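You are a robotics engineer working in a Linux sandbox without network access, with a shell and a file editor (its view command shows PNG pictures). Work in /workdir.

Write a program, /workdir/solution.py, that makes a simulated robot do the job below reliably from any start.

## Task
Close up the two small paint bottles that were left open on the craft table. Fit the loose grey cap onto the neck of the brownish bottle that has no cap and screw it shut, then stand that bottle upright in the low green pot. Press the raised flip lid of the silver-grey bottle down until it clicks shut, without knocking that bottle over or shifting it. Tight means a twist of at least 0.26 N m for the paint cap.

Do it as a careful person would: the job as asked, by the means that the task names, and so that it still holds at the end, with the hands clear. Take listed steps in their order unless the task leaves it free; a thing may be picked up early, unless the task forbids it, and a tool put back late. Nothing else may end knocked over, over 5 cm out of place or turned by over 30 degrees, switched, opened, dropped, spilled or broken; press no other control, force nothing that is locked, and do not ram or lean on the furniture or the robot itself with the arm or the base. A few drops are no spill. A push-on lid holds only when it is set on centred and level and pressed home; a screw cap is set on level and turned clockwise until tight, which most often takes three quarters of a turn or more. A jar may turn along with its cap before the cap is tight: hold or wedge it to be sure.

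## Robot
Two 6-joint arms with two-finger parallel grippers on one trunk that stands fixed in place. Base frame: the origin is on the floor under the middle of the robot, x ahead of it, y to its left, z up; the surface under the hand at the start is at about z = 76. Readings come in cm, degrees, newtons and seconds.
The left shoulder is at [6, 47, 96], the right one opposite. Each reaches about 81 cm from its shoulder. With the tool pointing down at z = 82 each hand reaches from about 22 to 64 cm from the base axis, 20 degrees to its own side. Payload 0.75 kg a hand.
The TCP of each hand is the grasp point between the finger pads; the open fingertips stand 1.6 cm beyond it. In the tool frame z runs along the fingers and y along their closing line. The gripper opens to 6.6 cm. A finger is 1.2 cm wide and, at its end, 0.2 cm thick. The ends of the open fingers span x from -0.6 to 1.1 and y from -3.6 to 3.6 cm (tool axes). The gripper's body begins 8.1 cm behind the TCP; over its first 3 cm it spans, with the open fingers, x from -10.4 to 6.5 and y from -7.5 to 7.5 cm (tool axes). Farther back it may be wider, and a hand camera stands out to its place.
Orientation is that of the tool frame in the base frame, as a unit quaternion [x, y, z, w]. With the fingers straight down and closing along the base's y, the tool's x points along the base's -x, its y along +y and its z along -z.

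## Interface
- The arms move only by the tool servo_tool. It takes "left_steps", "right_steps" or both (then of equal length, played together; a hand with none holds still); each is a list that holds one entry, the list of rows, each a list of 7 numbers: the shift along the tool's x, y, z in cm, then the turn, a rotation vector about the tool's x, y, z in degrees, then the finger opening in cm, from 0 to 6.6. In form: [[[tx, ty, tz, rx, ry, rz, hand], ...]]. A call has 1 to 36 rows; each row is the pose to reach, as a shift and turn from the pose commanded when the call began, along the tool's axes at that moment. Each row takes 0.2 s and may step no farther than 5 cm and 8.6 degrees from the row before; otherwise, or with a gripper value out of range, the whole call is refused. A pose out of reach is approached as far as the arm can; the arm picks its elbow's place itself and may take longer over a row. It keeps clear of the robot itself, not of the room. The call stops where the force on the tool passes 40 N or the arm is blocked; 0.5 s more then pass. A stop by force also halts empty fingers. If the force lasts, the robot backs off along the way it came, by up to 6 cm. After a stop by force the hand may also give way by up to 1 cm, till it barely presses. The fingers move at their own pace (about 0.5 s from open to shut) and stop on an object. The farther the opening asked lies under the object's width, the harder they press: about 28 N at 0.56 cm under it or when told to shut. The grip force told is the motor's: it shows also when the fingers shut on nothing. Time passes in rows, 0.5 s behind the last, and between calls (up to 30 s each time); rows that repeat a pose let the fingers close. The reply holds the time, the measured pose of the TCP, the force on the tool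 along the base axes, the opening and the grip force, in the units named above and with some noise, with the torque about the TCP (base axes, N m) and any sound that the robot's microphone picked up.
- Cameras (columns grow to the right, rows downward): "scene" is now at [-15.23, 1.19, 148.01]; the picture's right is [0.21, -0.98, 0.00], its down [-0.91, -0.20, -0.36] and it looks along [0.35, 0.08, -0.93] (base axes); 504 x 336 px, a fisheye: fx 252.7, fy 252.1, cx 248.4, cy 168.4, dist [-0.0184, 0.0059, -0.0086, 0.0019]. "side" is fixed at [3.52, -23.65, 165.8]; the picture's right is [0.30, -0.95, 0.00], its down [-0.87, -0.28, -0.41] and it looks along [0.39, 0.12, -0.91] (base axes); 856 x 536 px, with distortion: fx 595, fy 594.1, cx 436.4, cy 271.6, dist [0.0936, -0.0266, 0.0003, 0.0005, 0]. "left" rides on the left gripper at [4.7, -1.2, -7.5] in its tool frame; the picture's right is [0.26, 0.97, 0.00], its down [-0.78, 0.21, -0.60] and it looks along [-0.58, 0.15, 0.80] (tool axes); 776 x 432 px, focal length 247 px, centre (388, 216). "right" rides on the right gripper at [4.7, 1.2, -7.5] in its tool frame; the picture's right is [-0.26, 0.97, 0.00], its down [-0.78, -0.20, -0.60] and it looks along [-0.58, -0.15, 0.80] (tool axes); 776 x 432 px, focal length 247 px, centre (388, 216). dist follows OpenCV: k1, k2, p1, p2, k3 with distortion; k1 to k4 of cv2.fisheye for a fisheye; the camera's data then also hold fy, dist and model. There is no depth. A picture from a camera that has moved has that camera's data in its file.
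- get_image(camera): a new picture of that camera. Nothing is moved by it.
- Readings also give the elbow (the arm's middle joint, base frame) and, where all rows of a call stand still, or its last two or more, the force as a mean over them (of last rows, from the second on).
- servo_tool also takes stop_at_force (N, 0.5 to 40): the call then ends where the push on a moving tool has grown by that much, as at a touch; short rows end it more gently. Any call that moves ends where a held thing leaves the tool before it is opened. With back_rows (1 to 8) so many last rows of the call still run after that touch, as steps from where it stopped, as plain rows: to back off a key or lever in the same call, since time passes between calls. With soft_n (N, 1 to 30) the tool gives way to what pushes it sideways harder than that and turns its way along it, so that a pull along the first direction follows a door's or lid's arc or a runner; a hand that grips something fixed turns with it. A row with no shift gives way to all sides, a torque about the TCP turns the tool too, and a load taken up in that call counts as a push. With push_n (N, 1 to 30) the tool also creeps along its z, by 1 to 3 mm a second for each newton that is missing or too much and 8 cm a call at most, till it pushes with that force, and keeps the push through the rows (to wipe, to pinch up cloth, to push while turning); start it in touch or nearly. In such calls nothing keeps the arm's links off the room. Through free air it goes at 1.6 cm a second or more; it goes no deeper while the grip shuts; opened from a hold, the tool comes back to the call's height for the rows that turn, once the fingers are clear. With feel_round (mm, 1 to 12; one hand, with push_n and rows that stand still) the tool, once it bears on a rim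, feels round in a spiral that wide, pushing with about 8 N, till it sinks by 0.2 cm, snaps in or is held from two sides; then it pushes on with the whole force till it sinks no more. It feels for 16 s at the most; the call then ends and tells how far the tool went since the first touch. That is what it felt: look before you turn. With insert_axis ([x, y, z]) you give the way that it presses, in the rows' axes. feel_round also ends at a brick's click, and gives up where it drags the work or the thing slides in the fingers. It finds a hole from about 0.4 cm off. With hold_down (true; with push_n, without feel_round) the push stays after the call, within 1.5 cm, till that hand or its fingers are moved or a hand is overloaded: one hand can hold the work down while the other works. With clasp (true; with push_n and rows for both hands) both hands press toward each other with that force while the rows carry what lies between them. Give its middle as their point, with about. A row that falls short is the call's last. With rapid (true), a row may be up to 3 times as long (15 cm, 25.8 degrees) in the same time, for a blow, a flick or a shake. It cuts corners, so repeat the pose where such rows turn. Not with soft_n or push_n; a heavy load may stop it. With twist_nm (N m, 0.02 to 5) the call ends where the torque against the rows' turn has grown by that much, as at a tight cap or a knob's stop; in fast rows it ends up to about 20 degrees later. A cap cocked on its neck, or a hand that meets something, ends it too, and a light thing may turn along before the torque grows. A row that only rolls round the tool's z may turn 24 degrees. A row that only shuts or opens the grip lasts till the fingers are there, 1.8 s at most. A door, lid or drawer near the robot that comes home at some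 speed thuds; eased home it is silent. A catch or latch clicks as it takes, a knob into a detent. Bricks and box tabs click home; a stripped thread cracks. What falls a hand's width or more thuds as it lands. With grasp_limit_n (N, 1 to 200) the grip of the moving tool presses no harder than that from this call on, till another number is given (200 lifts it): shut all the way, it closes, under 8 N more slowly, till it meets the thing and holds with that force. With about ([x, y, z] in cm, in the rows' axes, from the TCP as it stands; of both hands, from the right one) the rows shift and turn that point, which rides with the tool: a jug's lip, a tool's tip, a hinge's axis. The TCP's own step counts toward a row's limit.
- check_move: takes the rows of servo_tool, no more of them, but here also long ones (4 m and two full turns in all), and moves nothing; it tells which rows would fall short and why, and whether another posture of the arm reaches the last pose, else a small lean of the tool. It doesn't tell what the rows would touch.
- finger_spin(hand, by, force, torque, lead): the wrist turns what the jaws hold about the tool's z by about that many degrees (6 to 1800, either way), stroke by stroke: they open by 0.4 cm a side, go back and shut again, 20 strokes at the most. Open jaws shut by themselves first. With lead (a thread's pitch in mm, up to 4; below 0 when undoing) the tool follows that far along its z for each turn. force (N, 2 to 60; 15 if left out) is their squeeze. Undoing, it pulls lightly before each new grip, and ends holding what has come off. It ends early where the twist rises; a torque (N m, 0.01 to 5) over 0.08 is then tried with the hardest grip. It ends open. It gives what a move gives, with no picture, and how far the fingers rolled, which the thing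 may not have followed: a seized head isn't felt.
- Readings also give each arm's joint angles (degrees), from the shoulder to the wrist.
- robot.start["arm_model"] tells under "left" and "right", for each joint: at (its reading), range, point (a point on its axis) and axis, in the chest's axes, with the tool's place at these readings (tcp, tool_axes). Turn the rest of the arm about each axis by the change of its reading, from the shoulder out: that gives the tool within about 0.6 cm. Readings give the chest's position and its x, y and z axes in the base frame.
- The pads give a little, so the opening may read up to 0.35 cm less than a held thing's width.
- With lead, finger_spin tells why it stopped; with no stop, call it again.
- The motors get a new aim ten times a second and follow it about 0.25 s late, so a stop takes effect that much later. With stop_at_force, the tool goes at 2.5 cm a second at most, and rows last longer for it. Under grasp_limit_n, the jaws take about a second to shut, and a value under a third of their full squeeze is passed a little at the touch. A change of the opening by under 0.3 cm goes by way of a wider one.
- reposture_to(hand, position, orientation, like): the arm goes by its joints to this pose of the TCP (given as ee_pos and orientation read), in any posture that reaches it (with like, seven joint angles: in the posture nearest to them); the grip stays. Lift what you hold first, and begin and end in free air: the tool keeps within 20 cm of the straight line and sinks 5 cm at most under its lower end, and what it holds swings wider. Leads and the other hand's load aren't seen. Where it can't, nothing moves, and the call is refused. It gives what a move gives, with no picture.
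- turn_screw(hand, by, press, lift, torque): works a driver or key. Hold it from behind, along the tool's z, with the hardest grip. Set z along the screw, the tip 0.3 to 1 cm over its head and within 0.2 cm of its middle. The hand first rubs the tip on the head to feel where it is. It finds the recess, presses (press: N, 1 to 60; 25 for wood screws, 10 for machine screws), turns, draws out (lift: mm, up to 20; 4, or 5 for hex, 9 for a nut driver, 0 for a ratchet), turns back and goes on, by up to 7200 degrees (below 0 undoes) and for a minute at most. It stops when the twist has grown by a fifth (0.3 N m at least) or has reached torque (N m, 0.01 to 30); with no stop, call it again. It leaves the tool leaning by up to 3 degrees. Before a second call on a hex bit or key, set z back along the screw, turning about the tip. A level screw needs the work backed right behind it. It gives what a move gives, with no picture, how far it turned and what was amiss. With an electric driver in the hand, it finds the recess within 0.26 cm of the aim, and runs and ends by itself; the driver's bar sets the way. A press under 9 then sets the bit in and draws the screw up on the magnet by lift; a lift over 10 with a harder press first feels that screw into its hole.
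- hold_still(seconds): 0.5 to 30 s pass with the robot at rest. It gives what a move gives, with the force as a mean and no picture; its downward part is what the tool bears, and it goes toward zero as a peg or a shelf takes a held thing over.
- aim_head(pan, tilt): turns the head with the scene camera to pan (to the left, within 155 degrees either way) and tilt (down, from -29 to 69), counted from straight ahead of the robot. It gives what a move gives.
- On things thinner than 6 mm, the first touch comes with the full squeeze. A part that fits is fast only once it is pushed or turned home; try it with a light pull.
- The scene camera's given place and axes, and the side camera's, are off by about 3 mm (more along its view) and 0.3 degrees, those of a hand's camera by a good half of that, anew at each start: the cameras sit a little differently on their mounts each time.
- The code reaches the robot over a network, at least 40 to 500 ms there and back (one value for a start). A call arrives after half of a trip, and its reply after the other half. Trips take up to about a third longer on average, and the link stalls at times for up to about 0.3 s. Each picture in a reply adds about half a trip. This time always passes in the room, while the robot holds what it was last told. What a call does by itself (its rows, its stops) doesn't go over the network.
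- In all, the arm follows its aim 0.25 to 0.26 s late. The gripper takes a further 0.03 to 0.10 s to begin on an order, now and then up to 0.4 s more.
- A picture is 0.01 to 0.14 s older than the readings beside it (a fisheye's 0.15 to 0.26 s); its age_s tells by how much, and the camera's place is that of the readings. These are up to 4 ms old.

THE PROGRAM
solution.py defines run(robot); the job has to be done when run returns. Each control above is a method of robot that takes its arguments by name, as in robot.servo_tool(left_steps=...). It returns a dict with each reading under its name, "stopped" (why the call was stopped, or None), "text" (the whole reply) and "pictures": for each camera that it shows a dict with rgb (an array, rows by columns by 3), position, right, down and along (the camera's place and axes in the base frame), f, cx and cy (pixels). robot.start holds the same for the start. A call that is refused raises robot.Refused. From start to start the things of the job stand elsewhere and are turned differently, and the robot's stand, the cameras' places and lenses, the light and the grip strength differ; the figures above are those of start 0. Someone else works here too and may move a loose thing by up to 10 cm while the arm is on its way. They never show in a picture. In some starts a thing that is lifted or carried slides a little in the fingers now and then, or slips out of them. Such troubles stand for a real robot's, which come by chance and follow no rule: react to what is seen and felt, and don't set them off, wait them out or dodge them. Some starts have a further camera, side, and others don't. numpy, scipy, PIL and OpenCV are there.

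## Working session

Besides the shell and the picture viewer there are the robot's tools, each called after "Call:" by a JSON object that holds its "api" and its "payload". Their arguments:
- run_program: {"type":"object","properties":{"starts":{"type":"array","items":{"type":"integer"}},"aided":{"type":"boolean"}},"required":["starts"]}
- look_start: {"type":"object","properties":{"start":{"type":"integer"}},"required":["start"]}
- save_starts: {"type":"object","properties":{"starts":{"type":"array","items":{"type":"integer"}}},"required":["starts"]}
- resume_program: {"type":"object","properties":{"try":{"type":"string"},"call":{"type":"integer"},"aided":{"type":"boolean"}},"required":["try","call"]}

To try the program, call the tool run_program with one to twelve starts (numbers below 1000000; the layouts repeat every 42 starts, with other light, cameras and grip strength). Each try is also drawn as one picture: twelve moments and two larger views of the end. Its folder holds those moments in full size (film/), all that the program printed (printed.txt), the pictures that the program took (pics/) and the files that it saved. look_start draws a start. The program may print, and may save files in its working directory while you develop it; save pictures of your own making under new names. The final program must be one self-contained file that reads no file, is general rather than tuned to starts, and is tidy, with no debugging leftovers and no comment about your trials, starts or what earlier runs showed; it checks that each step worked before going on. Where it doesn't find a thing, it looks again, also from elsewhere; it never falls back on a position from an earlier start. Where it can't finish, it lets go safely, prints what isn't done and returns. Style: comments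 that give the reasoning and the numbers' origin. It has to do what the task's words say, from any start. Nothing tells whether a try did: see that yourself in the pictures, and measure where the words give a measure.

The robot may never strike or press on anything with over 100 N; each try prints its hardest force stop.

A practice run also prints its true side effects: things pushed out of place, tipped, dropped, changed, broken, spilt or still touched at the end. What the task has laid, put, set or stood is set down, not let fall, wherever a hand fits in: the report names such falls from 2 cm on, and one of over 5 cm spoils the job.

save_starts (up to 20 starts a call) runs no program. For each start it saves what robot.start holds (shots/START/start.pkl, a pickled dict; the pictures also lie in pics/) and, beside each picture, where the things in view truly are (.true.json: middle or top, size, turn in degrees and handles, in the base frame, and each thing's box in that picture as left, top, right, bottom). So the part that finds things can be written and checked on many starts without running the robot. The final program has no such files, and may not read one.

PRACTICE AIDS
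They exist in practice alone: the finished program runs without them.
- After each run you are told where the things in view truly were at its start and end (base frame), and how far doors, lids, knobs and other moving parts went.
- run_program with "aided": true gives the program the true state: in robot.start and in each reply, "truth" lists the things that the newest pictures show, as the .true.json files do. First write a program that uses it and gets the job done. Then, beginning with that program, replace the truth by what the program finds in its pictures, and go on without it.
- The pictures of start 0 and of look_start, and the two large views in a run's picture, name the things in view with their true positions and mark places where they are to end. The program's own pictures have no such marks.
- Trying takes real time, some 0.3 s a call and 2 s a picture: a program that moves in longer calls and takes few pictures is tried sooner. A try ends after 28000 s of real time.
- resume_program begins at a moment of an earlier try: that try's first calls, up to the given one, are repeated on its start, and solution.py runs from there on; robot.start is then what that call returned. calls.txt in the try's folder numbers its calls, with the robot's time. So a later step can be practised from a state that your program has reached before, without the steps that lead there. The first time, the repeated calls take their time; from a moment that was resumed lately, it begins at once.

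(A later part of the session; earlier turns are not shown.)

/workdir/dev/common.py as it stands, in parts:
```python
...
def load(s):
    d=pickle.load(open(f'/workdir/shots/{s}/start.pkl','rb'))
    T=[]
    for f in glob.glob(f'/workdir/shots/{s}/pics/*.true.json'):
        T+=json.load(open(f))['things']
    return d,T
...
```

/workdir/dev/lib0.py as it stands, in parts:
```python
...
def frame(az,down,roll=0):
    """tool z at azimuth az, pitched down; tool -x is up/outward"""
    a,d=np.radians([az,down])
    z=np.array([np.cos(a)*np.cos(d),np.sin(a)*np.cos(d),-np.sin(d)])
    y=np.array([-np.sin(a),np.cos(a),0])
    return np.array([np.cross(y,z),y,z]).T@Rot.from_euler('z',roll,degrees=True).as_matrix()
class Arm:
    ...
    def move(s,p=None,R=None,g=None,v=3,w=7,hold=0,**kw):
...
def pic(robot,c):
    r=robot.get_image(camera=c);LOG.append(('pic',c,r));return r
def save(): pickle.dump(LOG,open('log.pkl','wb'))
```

View /tmp/a.png

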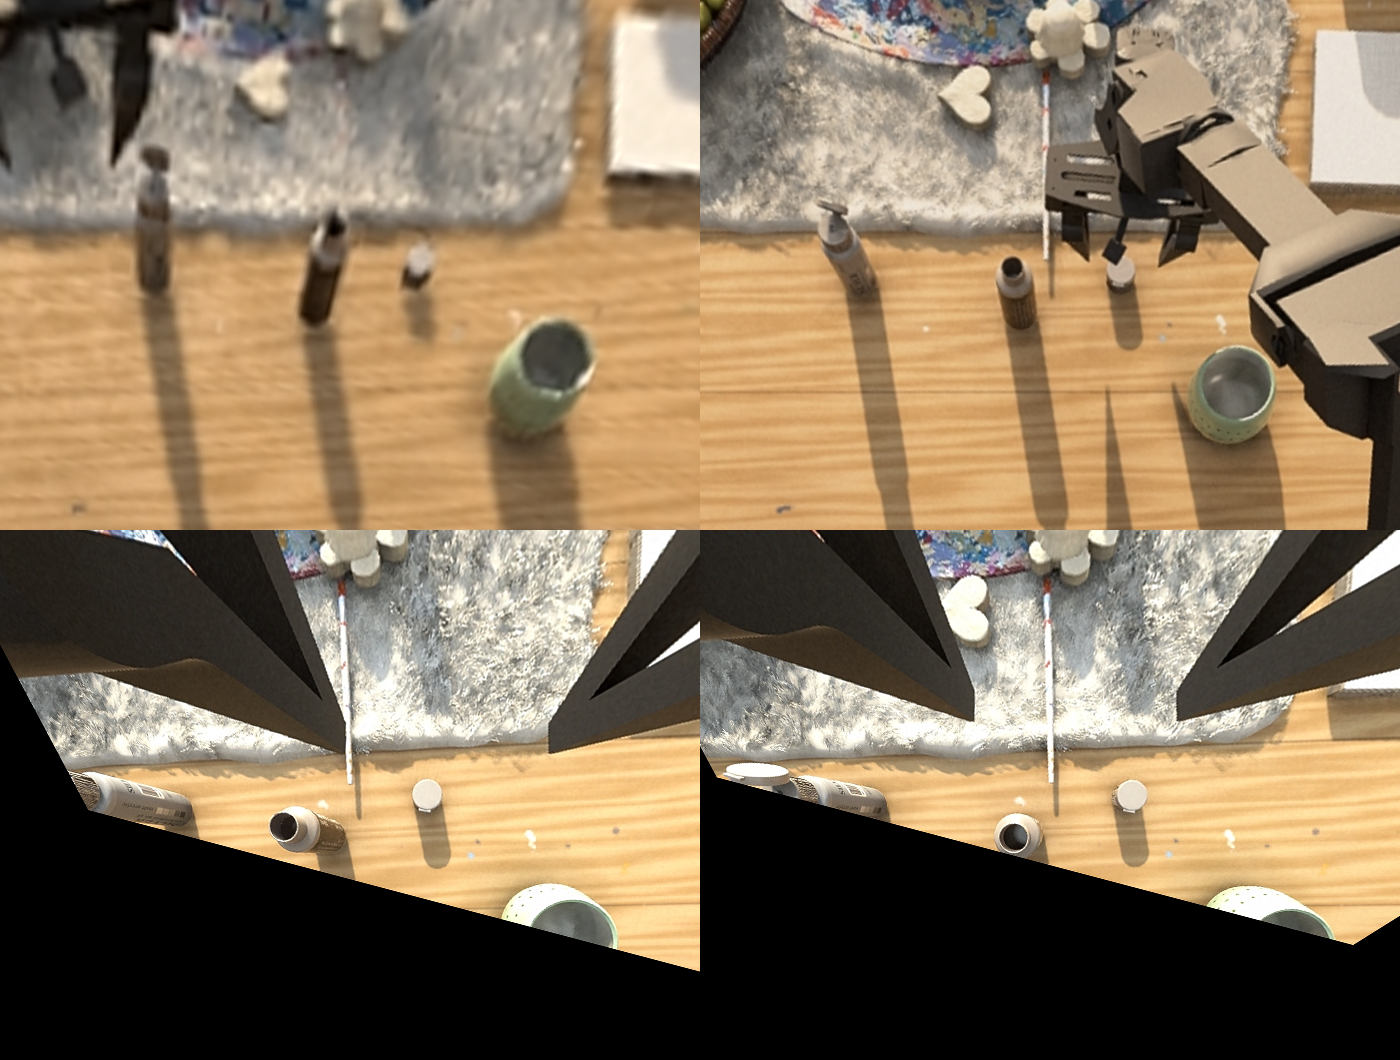

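```bash
cd /workdir; cat dev/lib0.py > solution.py; cat >> solution.py <<'E'
def run(robot):
    L,R=Arm(robot,'left'),Arm(robot,'right')
    robot.aim_head(pan=-12,tilt=52)
    L.move([30,25,98],frame(-40,70))
    R.move([30,-50,100],frame(0,90))
    pic(robot,'scene');pic(robot,'side')
    for p,f in [([34,-38,100],(0,90)),([34,-28,100],(0,90)),([34,-18,100],(0,90)),([34,-8,100],(0,90)),([34,-18,100],(0,90)),([34,-18,100],(45,90)),([34,-18,100],(-45,90)),([34,-18,100],(0,90)),([34,-18,100],(0,75)),([34,-18,100],(0,90)),([34,-18,100],(0,105)),([34,-18,100],(0,90)),
       ([44,-18,94],(0,90)),([44,-18,94],(60,90)),([44,-18,94],(120,90)),([44,-18,94],(170,90)),([44,-18,94],(60,90)),([44,-18,94],(-60,90)),([48,-26,92],(0,90)),([48,-26,87],(0,90)),([44,-22,94],(0,90)),([36,-10,93],(0,90)),([46,-5,96],(50,60)),([46,0,95],(70,45)),([36,-35,100],(0,90))]:
        R.move(p,frame(*f));pic(robot,'right')
    for p,f in [([36,20,100],(0,90)),([36,10,100],(0,90)),([36,10,100],(-45,90)),([38,2,98],(-45,70)),([38,-4,95],(-45,55)),([38,-4,95],(-25,55)),([40,-4,94],(-45,40)),([38,-4,95],(-45,55)),([44,8,95],(-45,55)),([44,8,95],(-70,55)),([44,18,95],(-90,90))]:
        L.move(p,frame(*f));pic(robot,'left')
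    L.move([30,25,98],frame(-40,70))
    R.move([34,-12,96],frame(0,90))
    R.move([34,-12,88],frame(0,90))
    for i in range(3): R.move(hold=4)
    for ax in range(3):
        for sg in (1,-1):
            print('axis',ax,sg)
            for i in range(6): R.move(R.p+np.eye(3)[ax]*.15*sg)
    save()
E
```

```text
(no output)
```

Call:
{"api": "run_program", "payload": {"starts": [0,1,2], "aided": true}}

```text
start 0: the program ran to its end; ended at 114 s after 119 calls; force stops 0; side effects: none; picture: runs/004_start0/film.png
truly, at the start (base frame, cm): stone taupe paint bottle middle [43.7, -17.0, 80.7], turned -36.0 degrees; water pot top [34.3, -37.6, 76.4], turned -153.0 degrees; silver bottle flip lid middle [48.2, -1.4, 87.2], turned to 70.0 degrees (shut 0.0, open 150.0); paint cap middle [47.0, -1.0, 84.9], turned 180.0 degrees; silver paint bottle middle [47.0, -1.0, 80.7], turned 180.0 degrees; water pot middle [34.3, -37.6, 79.2], turned -153.0 degrees; stone taupe bottle flip lid middle [47.0, -27.0, 78.0], turned to -0.0 degrees (shut 0.0, open 150.0); paint cap middle [47.0, -27.0, 76.8], turned 180.0 degrees; flat paintbrush middle [57.8, -19.7, 77.2], turned 0.0 degrees; red paint dish middle [45.0, -63.0, 77.3], turned 180.0 degrees; blank canvas middle [63.0, -56.0, 76.8], turned -92.0 degrees; clay heart middle [64.4, -11.6, 77.4], turned 180.0 degrees; tea biscuit middle [67.5, 18.8, 79.2], turned 177.0 degrees; tea biscuit middle [68.2, 17.2, 79.0], turned 177.0 degrees; grape middle [69.1, 14.1, 78.5], turned 180.0 degrees; grape middle [70.4, 13.3, 79.9], turned 180.0 degrees
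truly, at the end (base frame, cm): stone taupe paint bottle middle [43.7, -17.0, 80.7], turned -36.0 degrees; water pot top [34.3, -37.6, 76.4], turned -153.0 degrees; silver bottle flip lid middle [48.2, -1.4, 87.2], turned to 70.0 degrees (shut 0.0, open 150.0); paint cap middle [47.0, -1.0, 84.9], turned 180.0 degrees; silver paint bottle middle [47.0, -1.0, 80.7], turned 180.0 degrees; stone taupe bottle flip lid middle [47.0, -27.0, 78.0], turned to -0.0 degrees (shut 0.0, open 150.0); paint cap middle [47.0, -27.0, 76.8], turned 180.0 degrees; water pot middle [34.3, -37.6, 79.2], turned -153.0 degrees; flat paintbrush middle [57.8, -19.7, 77.2], turned 0.0 degrees; clay heart middle [64.4, -11.6, 77.4], turned 180.0 degrees; clay flower middle [69.9, -21.9, 78.9], turned 180.0 degrees; tea biscuit middle [67.5, 18.8, 79.2], turned 177.0 degrees; raw sienna paint bottle middle [76.5, -12.8, 78.9], turned -4.0 degrees; tea biscuit middle [68.2, 17.2, 79.0], turned 177.0 degrees; paint cap middle [76.9, -8.6, 78.9], turned -4.0 degrees; raw sienna bottle flip lid middle [77.0, -7.5, 78.9], turned to 0.0 degrees (shut 0.0, open 150.0)
truly, parts that move: silver bottle flip lid turns from 0 (shut) to 150 (open) degrees: 70 at the start, 70 to 70 on the way, 70 at the end; stone taupe bottle flip lid turns from 0 (shut) to 150 (open) degrees: -0 at the start, -0 to -0 on the way, -0 at the end; raw sienna bottle flip lid turns from 0 (shut) to 150 (open) degrees: 0 at the start, 0 to 0 on the way, 0 at the end
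.3] [0.25, -0.06, -0.02] gap 6.59 0.0 None []
right t 101.3 cmd [ 34.  -11.4  88. ] err [0.09 0.05 0.06] [-0.34 -0.46 -0.  ] F [1.4, 3.5, 2.7] [-0.08, 0.07, -0.03] gap 6.59 0.0 None []
right t 102.1 cmd [ 34.   -11.55  88.  ] err [0.11 0.1  0.02] [-0.34 -0.34 -0.  ] F [4.7, 7.2, 4.2] [-0.22, 0.22, -0.03] gap 6.59 0.0 None []
right t 102.9 cmd [ 34.  -11.7  88. ] err [ 0.11  0.05 -0.15] [-0.57 -0.23 -0.11] F [5.8, 7.8, 2.9] [-0.29, 0.25, -0.09] gap 6.59 0.2 None []
right t 103.7 cmd [ 34.   -11.85  88.  ] err [ 0.08  0.08 -0.28] [-0.69 -0.23 -0.11] F [5.8, 9.3, 1.2] [-0.27, 0.29, -0.04] gap 6.59 0.1 None []
right t 104.4 cmd [ 34. -12.  88.] err [ 0.07  0.02 -0.43] [-0.92  0.   -0.11] F [7.7, 12.1, 1.6] [-0.25, 0.26, -0.05] gap 6.59 0.1 None []
axis 2 1
right t 105.2 cmd [ 34.   -12.    88.15] err [ 0.06  0.   -0.6 ] [-0.92  0.   -0.11] F [4.6, 7.1, -0.8] [0.11, -0.05, -0.07] gap 6.59 0.1 None []
right t 106.0 cmd [ 34.  -12.   88.3] err [ 0.06 -0.01 -0.74] [-0.92  0.   -0.11] F [4.2, 4.9, -3.5] [0.32, -0.22, -0.07] gap 6.59 0.0 None []
right t 106.8 cmd [ 34.   -12.    88.45] err [ 0.   -0.12 -0.91] [-1.15  0.23 -0.11] F [3.3, 4.3, -4.6] [0.34, -0.21, -0.06] gap 6.59 0.1 None []
right t 107.5 cmd [ 34.  -12.   88.6] err [-0.05 -0.16 -1.04] [-1.26  0.34 -0.11] F [1.0, 2.6, -5.1] [0.25, -0.2, -0.04] gap 6.59 0.1 None []
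right t 108.3 cmd [ 34.   -12.    88.75] err [-0.11 -0.26 -1.14] [-1.6   0.57 -0.11] F [-1.0, 0.8, -7.0] [0.27, -0.23, -0.03] gap 6.59 0.1 None []
right t 109.1 cmd [ 34.  -12.   88.9] err [-0.14 -0.3  -1.26] [-1.72  0.57 -0.11] F [-1.0, 0.6, -7.7] [0.31, -0.23, -0.05] gap 6.59 0.0 None []
axis 2 -1
right t 109.9 cmd [ 34.   -12.    88.75] err [-0.13 -0.29 -1.09] [-1.72  0.57 -0.11] F [3.7, 5.9, -4.9] [-0.11, 0.1, -0.06] gap 6.59 0.2 None []
right t 110.7 cmd [ 34.  -12.   88.6] err [-0.1  -0.24 -0.92] [-1.6   0.57 -0.11] F [4.8, 6.0, -3.8] [-0.25, 0.23, -0.05] gap 6.59 0.1 None []
right t 111.4 cmd [ 34.   -12.    88.45] err [-0.07 -0.2  -0.76] [-1.38  0.46 -0.11] F [2.7, 3.8, -2.5] [-0.28, 0.24, -0.05] gap 6.59 0.0 None []
right t 112.2 cmd [ 34.  -12.   88.3] err [-0.01 -0.12 -0.61] [-1.26  0.23 -0.11] F [2.1, 3.8, -1.9] [-0.26, 0.25, -0.02] gap 6.59 0.0 None []
right t 113.0 cmd [ 34.   -12.    88.15] err [ 0.05 -0.08 -0.46] [-1.15  0.11 -0.11] F [4.5, 6.9, 0.2] [-0.27, 0.26, 0.0] gap 6.59 0.1 None []
right t 113.8 cmd [ 34. -12.  88.] err [ 0.11  0.   -0.29] [-0.8  -0.11 -0.11] F [6.1, 7.9, 2.8] [-0.26, 0.26, -0.04] gap 6.59 0.1 None []

start 1: the program ran to its end; ended at 112 s after 119 calls; force stops 0; side effects: none; picture: runs/004_start1/film.png
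truly, at the start (base frame, cm): stone taupe paint bottle middle [45.9, -9.6, 80.7], turned 84.0 degrees; water pot top [44.8, -35.5, 76.4], turned 134.0 degrees; silver bottle flip lid middle [48.2, 3.6, 87.2], turned to 70.0 degrees (shut 0.0, open 150.0); paint cap middle [47.0, 4.0, 84.9], turned 180.0 degrees; silver paint bottle middle [47.0, 4.0, 80.7], turned 180.0 degrees; water pot middle [44.8, -35.5, 79.2], turned 134.0 degrees; stone taupe bottle flip lid middle [47.0, -22.0, 78.0], turned to -0.0 degrees (shut 0.0, open 150.0); paint cap middle [47.0, -22.0, 76.8], turned 180.0 degrees; flat paintbrush middle [57.8, -14.7, 77.2], turned 0.0 degrees
truly, at the end (base frame, cm): stone taupe paint bottle middle [45.9, -9.6, 80.7], turned 84.0 degrees; water pot top [44.8, -35.5, 76.4], turned 134.0 degrees; silver bottle flip lid middle [48.2, 3.6, 87.2], turned to 70.0 degrees (shut 0.0, open 150.0); stone taupe bottle flip lid middle [47.0, -22.0, 78.0], turned to -0.0 degrees (shut 0.0, open 150.0); paint cap middle [47.0, -22.0, 76.8], turned 180.0 degrees; paint cap middle [47.0, 4.0, 84.9], turned 180.0 degrees; silver paint bottle middle [47.0, 4.0, 80.7], turned 180.0 degrees; flat paintbrush middle [57.8, -14.7, 77.2], turned 0.0 degrees; water pot middle [44.8, -35.5, 79.2], turned 134.0 degrees; clay heart middle [64.4, -6.6, 77.4], turned 180.0 degrees; clay flower middle [69.9, -16.9, 78.9], turned 180.0 degrees; tea biscuit middle [67.5, 23.8, 79.2], turned 177.0 degrees; tea biscuit middle [68.2, 22.2, 79.0], turned 177.0 degrees; raw sienna paint bottle middle [76.5, -7.8, 78.9], turned -4.0 degrees; tea biscuit middle [69.3, 24.5, 78.9], turned 177.0 degrees; grape middle [69.1, 19.1, 78.5], turned 180.0 degrees
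truly, parts that move: silver bottle flip lid turns from 0 (shut) to 150 (open) degrees: 70 at the start, 70 to 70 on the way, 70 at the end; stone taupe bottle flip lid turns from 0 (shut) to 150 (open) degrees: -0 at the start, -0 to -0 on the way, -0 at the end; raw sienna bottle flip lid turns from 0 (shut) to 150 (open) degrees: 0 at the start, 0 to 0 on the way, 0 at the end; ivory bottle flip lid turns from 0 (shut) to 150 (open) degrees: -0 at the start, -0 to -0 on the way, -0 at the end; snow white bottle flip lid turns from 0 (shut) to 150 (open) degrees: -0 at the start, -0 to -0 on the way, -0 at the end
F [-7.4, -11.5, -0.1] [0.3, -0.13, 0.0] gap 6.6 0.1 None []
right t 99.6 cmd [ 34.  -11.4  88. ] err [0.07 0.07 0.1 ] [-0.   -0.34  0.11] F [-0.9, -1.7, 2.3] [0.03, 0.03, -0.01] gap 6.6 0.1 None []
right t 100.4 cmd [ 34.   -11.55  88.  ] err [0.07 0.21 0.09] [-0.   -0.34  0.11] F [3.4, 4.7, 3.8] [-0.09, 0.17, -0.02] gap 6.6 0.0 None []
right t 101.1 cmd [ 34.  -11.7  88. ] err [ 0.02  0.13 -0.09] [-0.34  0.   -0.  ] F [4.4, 7.6, 3.1] [-0.23, 0.26, -0.06] gap 6.6 0.1 None []
right t 101.9 cmd [ 34.   -11.85  88.  ] err [ 0.06  0.12 -0.19] [-0.34  0.   -0.  ] F [3.3, 5.4, 0.7] [-0.14, 0.21, -0.07] gap 6.6 0.0 None []
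right t 102.6 cmd [ 34. -12.  88.] err [ 0.    0.13 -0.37] [-0.46  0.23 -0.  ] F [5.9, 8.8, 2.1] [-0.25, 0.23, -0.11] gap 6.6 0.2 None []
axis 2 1
right t 103.4 cmd [ 34.   -12.    88.15] err [ 0.    0.12 -0.52] [-0.46  0.23 -0.  ] F [4.1, 6.5, -0.8] [-0.01, 0.07, -0.06] gap 6.6 0.0 None []
right t 104.2 cmd [ 34.  -12.   88.3] err [-0.02  0.09 -0.67] [-0.57  0.23 -0.  ] F [2.3, 4.5, -1.7] [0.34, -0.22, -0.03] gap 6.6 0.1 None []
right t 104.9 cmd [ 34.   -12.    88.45] err [-0.04  0.04 -0.81] [-0.69  0.23 -0.  ] F [3.2, 4.7, -3.7] [0.31, -0.21, -0.05] gap 6.6 0.0 None []
right t 105.7 cmd [ 34.  -12.   88.6] err [-0.07 -0.01 -0.95] [-0.8   0.46 -0.  ] F [2.4, 2.3, -4.4] [0.33, -0.22, -0.04] gap 6.6 0.0 None []
right t 106.4 cmd [ 34.   -12.    88.75] err [-0.13 -0.1  -1.07] [-1.15  0.57 -0.  ] F [1.9, 2.9, -5.1] [0.29, -0.22, -0.07] gap 6.6 0.2 None []
right t 107.2 cmd [ 34.  -12.   88.9] err [-0.16 -0.12 -1.16] [-1.26  0.69 -0.  ] F [-1.2, -2.1, -6.3] [0.3, -0.17, -0.08] gap 6.6 0.1 None []
axis 2 -1
right t 108.0 cmd [ 34.   -12.    88.75] err [-0.15 -0.11 -0.98] [-1.26  0.69 -0.  ] F [-1.9, -3.3, -6.0] [0.11, -0.02, -0.02] gap 6.6 0.0 None []
right t 108.7 cmd [ 34.  -12.   88.6] err [-0.13 -0.08 -0.81] [-1.15  0.57 -0.  ] F [2.9, 3.1, -2.1] [-0.27, 0.22, -0.04] gap 6.6 0.1 None []
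right t 109.5 cmd [ 34.   -12.    88.45] err [-0.09 -0.03 -0.64] [-1.03  0.46 -0.  ] F [1.1, 2.0, -2.6] [-0.26, 0.26, -0.04] gap 6.6 0.0 None []
right t 110.2 cmd [ 34.  -12.   88.3] err [-0.04  0.01 -0.47] [-0.8   0.46 -0.  ] F [3.8, 6.0, 0.3] [-0.27, 0.24, -0.09] gap 6.6 0.0 None []
right t 111.0 cmd [ 34.   -12.    88.15] err [ 0.01  0.06 -0.37] [-0.57  0.23 -0.  ] F [7.0, 8.3, 0.8] [-0.28, 0.26, -0.04] gap 6.6 0.1 None []
right t 111.8 cmd [ 34. -12.  88.] err [ 0.01  0.06 -0.27] [-0.46  0.11 -0.  ] F [6.1, 8.2, 0.9] [-0.26, 0.27, -0.06] gap 6.6 0.1 None []

start 2: the program ran to its end; ended at 113 s after 119 calls; force stops 0; side effects: none; picture: runs/004_start2/film.png
truly, at the start (base frame, cm): stone taupe paint bottle middle [44.5, -6.0, 80.7], turned 158.0 degrees; water pot top [41.2, -39.5, 76.4], turned 23.0 degrees; silver bottle flip lid middle [48.2, 3.6, 87.2], turned to 70.0 degrees (shut 0.0, open 150.0); paint cap middle [47.0, 4.0, 84.9], turned 180.0 degrees; silver paint bottle middle [47.0, 4.0, 80.7], turned 180.0 degrees; stone taupe bottle flip lid middle [47.0, -22.0, 78.0], turned to -0.0 degrees (shut 0.0, open 150.0); paint cap middle [47.0, -22.0, 76.8], turned 180.0 degrees; water pot middle [41.2, -39.5, 79.2], turned 23.0 degrees; flat paintbrush middle [57.8, -14.7, 77.2], turned 0.0 degrees; clay heart middle [64.4, -6.6, 77.4], turned 180.0 degrees; tea biscuit middle [67.5, 23.8, 79.2], turned 177.0 degrees; grape middle [69.1, 19.1, 78.5], turned 180.0 degrees; tea biscuit middle [68.2, 22.2, 79.0], turned 177.0 degrees; grape middle [70.4, 18.3, 79.9], turned 180.0 degrees; grape middle [71.7, 16.6, 80.7], turned 180.0 degrees; grape middle [72.5, 19.2, 82.2], turned 180.0 degrees
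truly, at the end (base frame, cm): stone taupe paint bottle middle [44.5, -6.0, 80.7], turned 158.0 degrees; water pot top [41.2, -39.5, 76.4], turned 23.0 degrees; silver bottle flip lid middle [48.2, 3.6, 87.2], turned to 70.0 degrees (shut 0.0, open 150.0); stone taupe bottle flip lid middle [47.0, -22.0, 78.0], turned to -0.0 degrees (shut 0.0, open 150.0); paint cap middle [47.0, -22.0, 76.8], turned 180.0 degrees; paint cap middle [47.0, 4.0, 84.9], turned 180.0 degrees; silver paint bottle middle [47.0, 4.0, 80.7], turned 180.0 degrees; flat paintbrush middle [57.8, -14.7, 77.2], turned 0.0 degrees; water pot middle [41.2, -39.5, 79.2], turned 23.0 degrees; clay heart middle [64.4, -6.6, 77.4], turned 180.0 degrees; clay flower middle [69.9, -16.9, 78.9], turned 180.0 degrees; tea biscuit middle [67.5, 23.8, 79.2], turned 177.0 degrees; tea biscuit middle [68.2, 22.2, 79.0], turned 177.0 degrees; raw sienna paint bottle middle [76.5, -7.8, 78.9], turned -4.0 degrees; tea biscuit middle [69.3, 24.5, 78.9], turned 177.0 degrees; grape middle [69.1, 19.1, 78.5], turned 180.0 degrees
truly, parts that move: silver bottle flip lid turns from 0 (shut) to 150 (open) degrees: 70 at the start, 70 to 70 on the way, 70 at the end; stone taupe bottle flip lid turns from 0 (shut) to 150 (open) degrees: -0 at the start, -0 to -0 on the way, -0 at the end; raw sienna bottle flip lid turns from 0 (shut) to 150 (open) degrees: 0 at the start, 0 to 0 on the way, 0 at the end; ivory bottle flip lid turns from 0 (shut) to 150 (open) degrees: -0 at the start, -0 to -0 on the way, -0 at the end; snow white bottle flip lid turns from 0 (shut) to 150 (open) degrees: -0 at the start, -0 to -0 on the way, -0 at the end
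1  0.  ] F [-3.2, -5.2, 0.6] [0.05, 0.05, -0.05] gap 6.6 0.1 None []
right t 100.5 cmd [ 34.  -11.4  88. ] err [0.03 0.07 0.19] [ 0.11 -0.11  0.  ] F [-0.1, 1.0, 2.3] [-0.08, 0.09, -0.01] gap 6.6 0.0 None []
right t 101.3 cmd [ 34.   -11.55  88.  ] err [0.03 0.21 0.18] [ 0.11 -0.11  0.  ] F [2.4, 4.3, 3.1] [-0.15, 0.19, -0.07] gap 6.6 0.1 None []
right t 102.0 cmd [ 34.  -11.7  88. ] err [0.02 0.19 0.  ] [-0.11  0.   -0.  ] F [6.1, 9.2, 3.4] [-0.25, 0.26, -0.06] gap 6.6 0.0 None []
right t 102.8 cmd [ 34.   -11.85  88.  ] err [-0.03  0.24 -0.12] [-0.23  0.11  0.11] F [7.8, 9.7, 2.5] [-0.26, 0.31, -0.05] gap 6.6 0.1 None []
right t 103.6 cmd [ 34. -12.  88.] err [ 0.03  0.16 -0.26] [-0.34  0.34  0.11] F [7.4, 10.0, 1.5] [-0.29, 0.28, -0.03] gap 6.6 0.0 None []
axis 2 1
right t 104.4 cmd [ 34.   -12.    88.15] err [ 0.01  0.09 -0.43] [-0.34  0.34  0.11] F [7.8, 10.6, 0.3] [-0.07, 0.1, -0.01] gap 6.6 0.0 None []
right t 105.1 cmd [ 34.  -12.   88.3] err [ 0.    0.07 -0.58] [-0.46  0.34  0.11] F [4.5, 5.4, -2.8] [0.3, -0.19, -0.03] gap 6.6 0.1 None []
right t 106.1 cmd [ 34.   -12.    88.45] err [-0.02  0.05 -0.74] [-0.57  0.34  0.11] F [3.9, 5.6, -4.1] [0.32, -0.24, -0.05] gap 6.6 0.1 None []
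right t 106.9 cmd [ 34.  -12.   88.6] err [-0.07 -0.05 -0.88] [-0.69  0.57  0.11] F [1.7, 2.3, -3.6] [0.32, -0.2, -0.01] gap 6.6 0.1 None []
right t 107.6 cmd [ 34.   -12.    88.75] err [-0.12 -0.09 -1.01] [-0.92  0.69  0.11] F [4.7, 5.7, -5.8] [0.32, -0.23, 0.01] gap 6.6 0.1 None []
right t 108.4 cmd [ 34.  -12.   88.9] err [-0.16 -0.15 -1.13] [-1.15  0.8  -0.  ] F [1.9, 3.5, -6.5] [0.33, -0.24, -0.03] gap 6.6 0.1 None []
axis 2 -1
right t 109.2 cmd [ 34.   -12.    88.75] err [-0.15 -0.14 -0.96] [-1.15  0.8  -0.  ] F [1.1, 2.2, -5.3] [0.22, -0.08, 0.0] gap 6.6 0.1 None []
right t 110.0 cmd [ 34.  -12.   88.6] err [-0.14 -0.13 -0.79] [-1.03  0.8  -0.  ] F [7.2, 8.4, -1.5] [-0.29, 0.23, -0.02] gap 6.6 0.2 None []
right t 110.8 cmd [ 34.   -12.    88.45] err [-0.11 -0.1  -0.64] [-0.92  0.69 -0.  ] F [5.7, 9.5, -1.0] [-0.29, 0.21, -0.05] gap 6.6 0.0 None []
right t 111.5 cmd [ 34.  -12.   88.3] err [-0.09 -0.04 -0.5 ] [-0.69  0.46 -0.  ] F [4.7, 8.0, -0.4] [-0.31, 0.24, -0.03] gap 6.6 0.0 None []
right t 112.3 cmd [ 34.   -12.    88.15] err [-0.04  0.01 -0.36] [-0.57  0.34 -0.  ] F [9.0, 10.6, 0.9] [-0.26, 0.25, -0.01] gap 6.6 0.1 None []
right t 113.1 cmd [ 34. -12.  88.] err [ 0.02  0.08 -0.19] [-0.46  0.23 -0.  ] F [6.4, 8.8, 2.2] [-0.28, 0.23, 0.02] gap 6.6 0.0 None []
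```

```bash
cd /workdir/dev; cat >> common.py <<'E'
J=[0,1,3,4,5,6]
class Kin:
    def __init__(s,m):
        s.q0=np.array(m['at'])[J];s.pt=np.array(m['point'])[J]+[0,0,96];s.ax=np.array(m['axis'])[J];s.ax/=np.linalg.norm(s.ax,axis=1)[:,None]
        s.p=np.array(m['tcp'])+[0,0,96];s.R=Rot.from_matrix(np.array(m['tool_axes']).T).as_matrix()
    def fk(s,q):
        R=np.eye(3);t=np.zeros(3);A=[];P=[]
        Rs=Rot.from_rotvec(s.ax*np.radians(q-s.q0)[:,None]).as_matrix()
        for a,p,r in zip(s.ax,s.pt,Rs):
            A.append(R@a);P.append(R@p+t);t=t+R@(p-r@p);R=R@r
        p=R@s.p+t;A=np.array(A)
        return p,R@s.R,np.vstack([np.cross(A,p-np.array(P)).T,A.T])
    def ik(s,p,R,q):
        q=np.array(q,float)
        for i in range(30):
            a,b,Jm=s.fk(q);e=np.r_[p-a,Rot.from_matrix(R@b.T).as_rotvec()]
            q+=np.clip(np.degrees(np.linalg.solve(Jm,e)),-15,15)
            if abs(e).max()<1e-4:break
        return q
def log(run): return pickle.load(open(glob.glob(f'/workdir/runs/{run}/log.pkl')[0],'rb'))
E
python3 -c "
from common import *
d,T=load(0)
K={h:Kin(d['arm_model'][h]) for h in ('left','right')}
prev={h:np.array(d[h+'_joint angles'])[J] for h in K}
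np.set_printoptions(precision=1,floatmode='fixed',sign=' ')
f=lambda a,n=1:' '.join(f'{x:{4+n}.{n}f}' for x in a)
for l in log('004_start0'):
    if l[0]!='move':continue
    _,h,p,R,r=l;q=np.array(r[h+'_joint angles'])[J]
    qc=K[h].ik(p,R,q);a,b,_=K[h].fk(q)
    print(h[0],f(q,0),'|',f(q-prev[h]),'|',f(qc-q),'| %.2f'%np.linalg.norm(a-r[h+'_ee_pos']));prev[h]=q
" | sed -n '1,56p' | tr -s ' '
```

```text
l 43 -16 124 -1 52 4 | -11.9 -49.3 76.6 -1.4 -47.6 -51.1 | -0.2 -0.7 0.6 0.0 -0.3 -0.3 | 0.03
r -7 -20 123 0 78 -7 | -21.6 -24.8 40.9 0.4 -16.2 -21.6 | -0.1 -0.7 0.2 -0.2 -0.0 0.0 | 0.05
r 18 -12 114 0 78 18 | 24.7 8.4 -8.2 -0.1 -0.7 24.7 | 0.1 0.9 -0.7 -0.1 -0.2 0.3 | 0.01
r 34 -4 106 -0 78 34 | 16.3 8.4 -8.9 -0.3 0.2 16.4 | 0.2 0.7 -0.7 0.2 0.3 0.2 | 0.04
r 46 8 91 -0 81 46 | 12.0 12.0 -14.9 -0.2 3.1 11.9 | 0.0 0.7 -0.8 0.4 0.2 0.1 | 0.02
r 54 24 67 -0 88 54 | 8.4 16.0 -23.4 -0.1 7.6 8.3 | -0.1 0.4 -0.7 0.5 0.2 0.2 | 0.01
r 46 11 89 -1 82 46 | -7.9 -13.6 21.8 -0.1 -6.9 -7.6 | -0.5 -1.7 0.8 0.6 -0.5 -0.6 | 0.07
r 46 11 89 -1 81 2 | -0.2 -0.2 0.4 0.0 -0.2 -44.8 | -0.3 -1.5 0.4 0.6 -0.2 -0.7 | 0.02
r 46 11 90 -0 81 91 | -0.1 -0.1 0.1 0.2 -0.3 89.1 | -0.2 -1.4 0.3 0.4 0.0 0.1 | 0.02
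r 46 10 90 -0 81 47 | 0.0 -0.1 0.1 0.0 0.0 -44.1 | -0.2 -1.3 0.2 0.4 0.0 -0.8 | 0.02
r 52 5 98 -13 69 55 | 5.6 -5.9 8.9 -12.2 -11.6 8.4 | -0.0 -1.5 0.6 0.0 -0.5 0.3 | 0.03
r 46 9 90 -1 81 46 | -5.5 4.0 -8.1 11.9 11.2 -8.9 | -0.3 0.6 -0.6 0.7 0.4 -0.3 | 0.04
r 41 16 81 9 94 41 | -4.9 7.4 -9.3 9.9 13.2 -4.9 | -0.2 0.6 -0.6 0.7 0.4 -0.4 | 0.06
r 46 11 89 0 82 46 | 4.6 -5.2 8.0 -9.2 -12.1 4.7 | 0.0 -1.6 0.7 0.0 -0.7 -0.1 | 0.03
r 38 25 77 -0 78 38 | -8.4 14.6 -12.3 -0.4 -3.5 -8.3 | -0.3 0.6 -0.5 0.4 -0.5 -0.4 | 0.04
r 38 26 76 -0 78 -22 | -0.1 0.4 -0.7 0.0 -0.1 -60.0 | -0.2 0.2 0.2 0.4 -0.3 -0.4 | 0.08
r 37 26 76 -0 78 -82 | -0.1 0.1 -0.1 0.1 0.1 -60.0 | -0.0 0.1 0.3 0.3 -0.5 -0.4 | 0.02
r 37 26 76 -0 78 -132 | 0.0 0.0 0.0 -0.2 -0.1 -49.8 | -0.0 0.1 0.3 0.5 -0.4 -0.6 | 0.04
r 37 26 76 -0 78 -23 | 0.0 0.0 0.0 0.1 -0.1 109.2 | -0.1 0.1 0.3 0.4 -0.2 0.2 | 0.07
r 37 26 76 -0 78 97 | 0.0 0.1 0.0 0.1 0.0 119.6 | -0.1 -0.0 0.3 0.3 -0.3 0.6 | 0.00
r 27 26 81 -0 74 27 | -10.6 -0.2 4.7 -0.2 -4.2 -69.6 | -0.2 -0.5 0.6 0.5 -0.4 -0.6 | 0.06
r 27 28 85 -0 66 27 | 0.0 2.3 4.6 0.0 -7.8 -0.1 | -0.2 0.7 0.4 0.5 -0.5 -0.5 | 0.04
r 33 23 84 -0 75 33 | 6.5 -5.0 -1.3 0.1 8.9 6.3 | 0.0 -1.7 -0.4 0.4 0.1 -0.0 | 0.02
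r 51 26 78 -0 76 51 | 17.7 2.7 -5.7 -0.1 1.2 17.7 | -0.0 0.3 -0.2 0.5 -0.2 -0.1 | 0.07
r 46 26 77 2 47 -5 | -5.1 0.5 -1.3 2.5 -28.8 -56.3 | -0.3 0.4 -0.6 1.0 -0.3 -0.5 | 0.04
r 44 30 78 32 34 -47 | -1.8 3.8 1.0 30.5 -13.1 -42.1 | -0.3 0.4 0.4 1.4 -0.2 -1.0 | 0.07
r 22 -5 108 0 77 22 | -22.0 -34.7 29.6 -32.5 43.0 69.0 | -0.3 -1.0 0.4 0.0 0.4 0.1 | 0.06
l 42 8 90 0 80 41 | -1.4 23.7 -34.0 1.8 29.0 37.3 | -0.0 1.1 -0.8 -0.4 0.6 0.5 | 0.03
l 51 23 69 0 87 51 | 8.6 14.5 -21.4 -0.1 6.9 9.2 | 0.4 1.3 -1.2 -0.3 0.7 0.3 | 0.06
l 51 23 68 0 88 6 | 0.2 0.5 -0.7 -0.2 0.6 -44.2 | 0.2 0.8 -0.5 -0.1 0.1 -0.5 | 0.03
l 56 26 70 -4 64 12 | 5.0 2.4 1.4 -4.1 -23.5 5.8 | 0.1 0.9 0.3 -0.1 -0.6 -0.1 | 0.07
l 61 29 74 -14 43 23 | 5.0 3.5 4.7 -9.5 -21.7 11.1 | 0.1 0.8 0.5 -0.0 -0.8 -0.1 | 0.03
l 65 33 69 -27 53 52 | 4.0 3.8 -5.6 -13.9 10.0 28.3 | 0.1 0.9 -0.6 0.0 0.3 0.1 | 0.05
l 60 29 87 -37 20 46 | -4.5 -3.5 18.3 -9.9 -33.0 -5.7 | -0.3 -1.5 0.3 0.3 -0.5 -0.7 | 0.04
l 61 29 76 -14 42 24 | 0.5 -0.1 -11.5 23.0 21.8 -22.1 | 0.1 0.6 -0.7 0.8 0.4 -0.6 | 0.02
l 46 20 93 -1 34 2 | -14.5 -9.3 17.2 12.9 -8.0 -21.6 | -0.4 -1.5 0.5 0.4 -0.5 -0.7 | 0.05
l 40 20 91 26 41 -46 | -6.5 -0.2 -2.1 27.7 7.1 -48.4 | -0.2 0.9 -0.9 -0.2 0.6 0.3 | 0.04
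l 37 25 76 1 79 -53 | -2.5 4.9 -15.3 -25.5 38.4 -6.6 | 0.1 0.9 -0.5 -0.8 0.3 0.1 | 0.06
l 43 -16 125 -0 51 3 | 5.3 -40.5 49.3 -1.3 -27.7 55.6 | 0.6 -0.4 0.3 -0.9 -0.2 1.0 | 0.02
r 51 19 84 -0 78 51 | 29.2 23.2 -23.8 -0.5 0.4 29.7 | 0.0 0.6 -0.7 0.5 0.1 -0.0 | 0.05
r 51 24 91 -0 65 51 | 0.1 5.2 6.8 0.0 -12.4 0.1 | -0.1 0.4 0.7 0.5 -0.7 -0.1 | 0.08
r 51 24 91 -0 65 51 | 0.0 0.1 0.1 0.0 -0.3 0.0 | -0.1 0.3 0.6 0.5 -0.4 -0.1 | 0.05
r 51 24 91 -0 65 51 | 0.0 0.0 0.1 0.0 0.0 0.0 | -0.1 0.3 0.5 0.5 -0.4 -0.1 | 0.05
r 51 24 91 -0 65 51 | 0.0 0.0 0.0 0.0 0.0 0.0 | -0.1 0.3 0.5 0.5 -0.4 -0.1 | 0.02
r 51 24 91 -0 65 51 | 0.0 0.1 0.0 0.0 0.0 0.0 | -0.2 0.4 0.2 0.5 -0.3 -0.3 | 0.04
r 51 24 91 -0 65 51 | -0.1 0.1 0.0 0.0 0.0 0.0 | -0.3 0.5 -0.0 0.5 -0.2 -0.4 | 0.05
r 51 24 91 -0 65 51 | -0.2 0.2 0.0 0.0 0.0 0.0 | -0.2 0.4 -0.3 0.5 -0.1 -0.6 | 0.03
r 51 24 91 -1 65 51 | -0.2 0.2 -0.2 -0.1 0.0 -0.2 | -0.2 0.4 -0.4 0.6 0.0 -0.5 | 0.04
r 51 25 90 -1 65 51 | 0.0 0.1 -0.3 0.0 0.1 -0.1 | -0.3 0.5 -0.4 0.6 0.0 -0.6 | 0.03
r 51 25 90 -1 65 51 | -0.2 0.2 -0.3 0.0 0.2 -0.1 | -0.3 0.4 -0.3 0.6 -0.1 -0.6 | 0.05
r 51 25 90 -1 65 51 | 0.0 0.0 0.0 0.0 0.0 0.0 | -0.1 0.3 -0.1 0.6 -0.2 -0.5 | 0.04
r 51 25 90 -1 65 51 | 0.0 0.0 -0.1 0.0 0.0 0.0 | 0.0 0.1 0.3 0.6 -0.3 -0.3 | 0.07
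r 51 25 90 -1 65 51 | 0.2 0.1 0.0 0.0 0.0 0.0 | -0.0 -0.2 0.6 0.6 -0.4 -0.2 | 0.01
r 51 25 90 -1 65 51 | 0.1 0.0 0.3 0.0 -0.2 0.1 | 0.0 -0.3 0.6 0.6 -0.3 -0.1 | 0.04
r 51 25 90 -1 65 51 | 0.1 0.0 0.3 0.0 0.0 0.2 | 0.1 -0.5 0.5 0.6 -0.4 -0.2 | 0.08
r 51 25 91 -1 65 51 | 0.2 0.0 0.1 0.0 -0.1 0.1 | 0.0 -0.7 0.7 0.6 -0.4 -0.1 | 0.02
```

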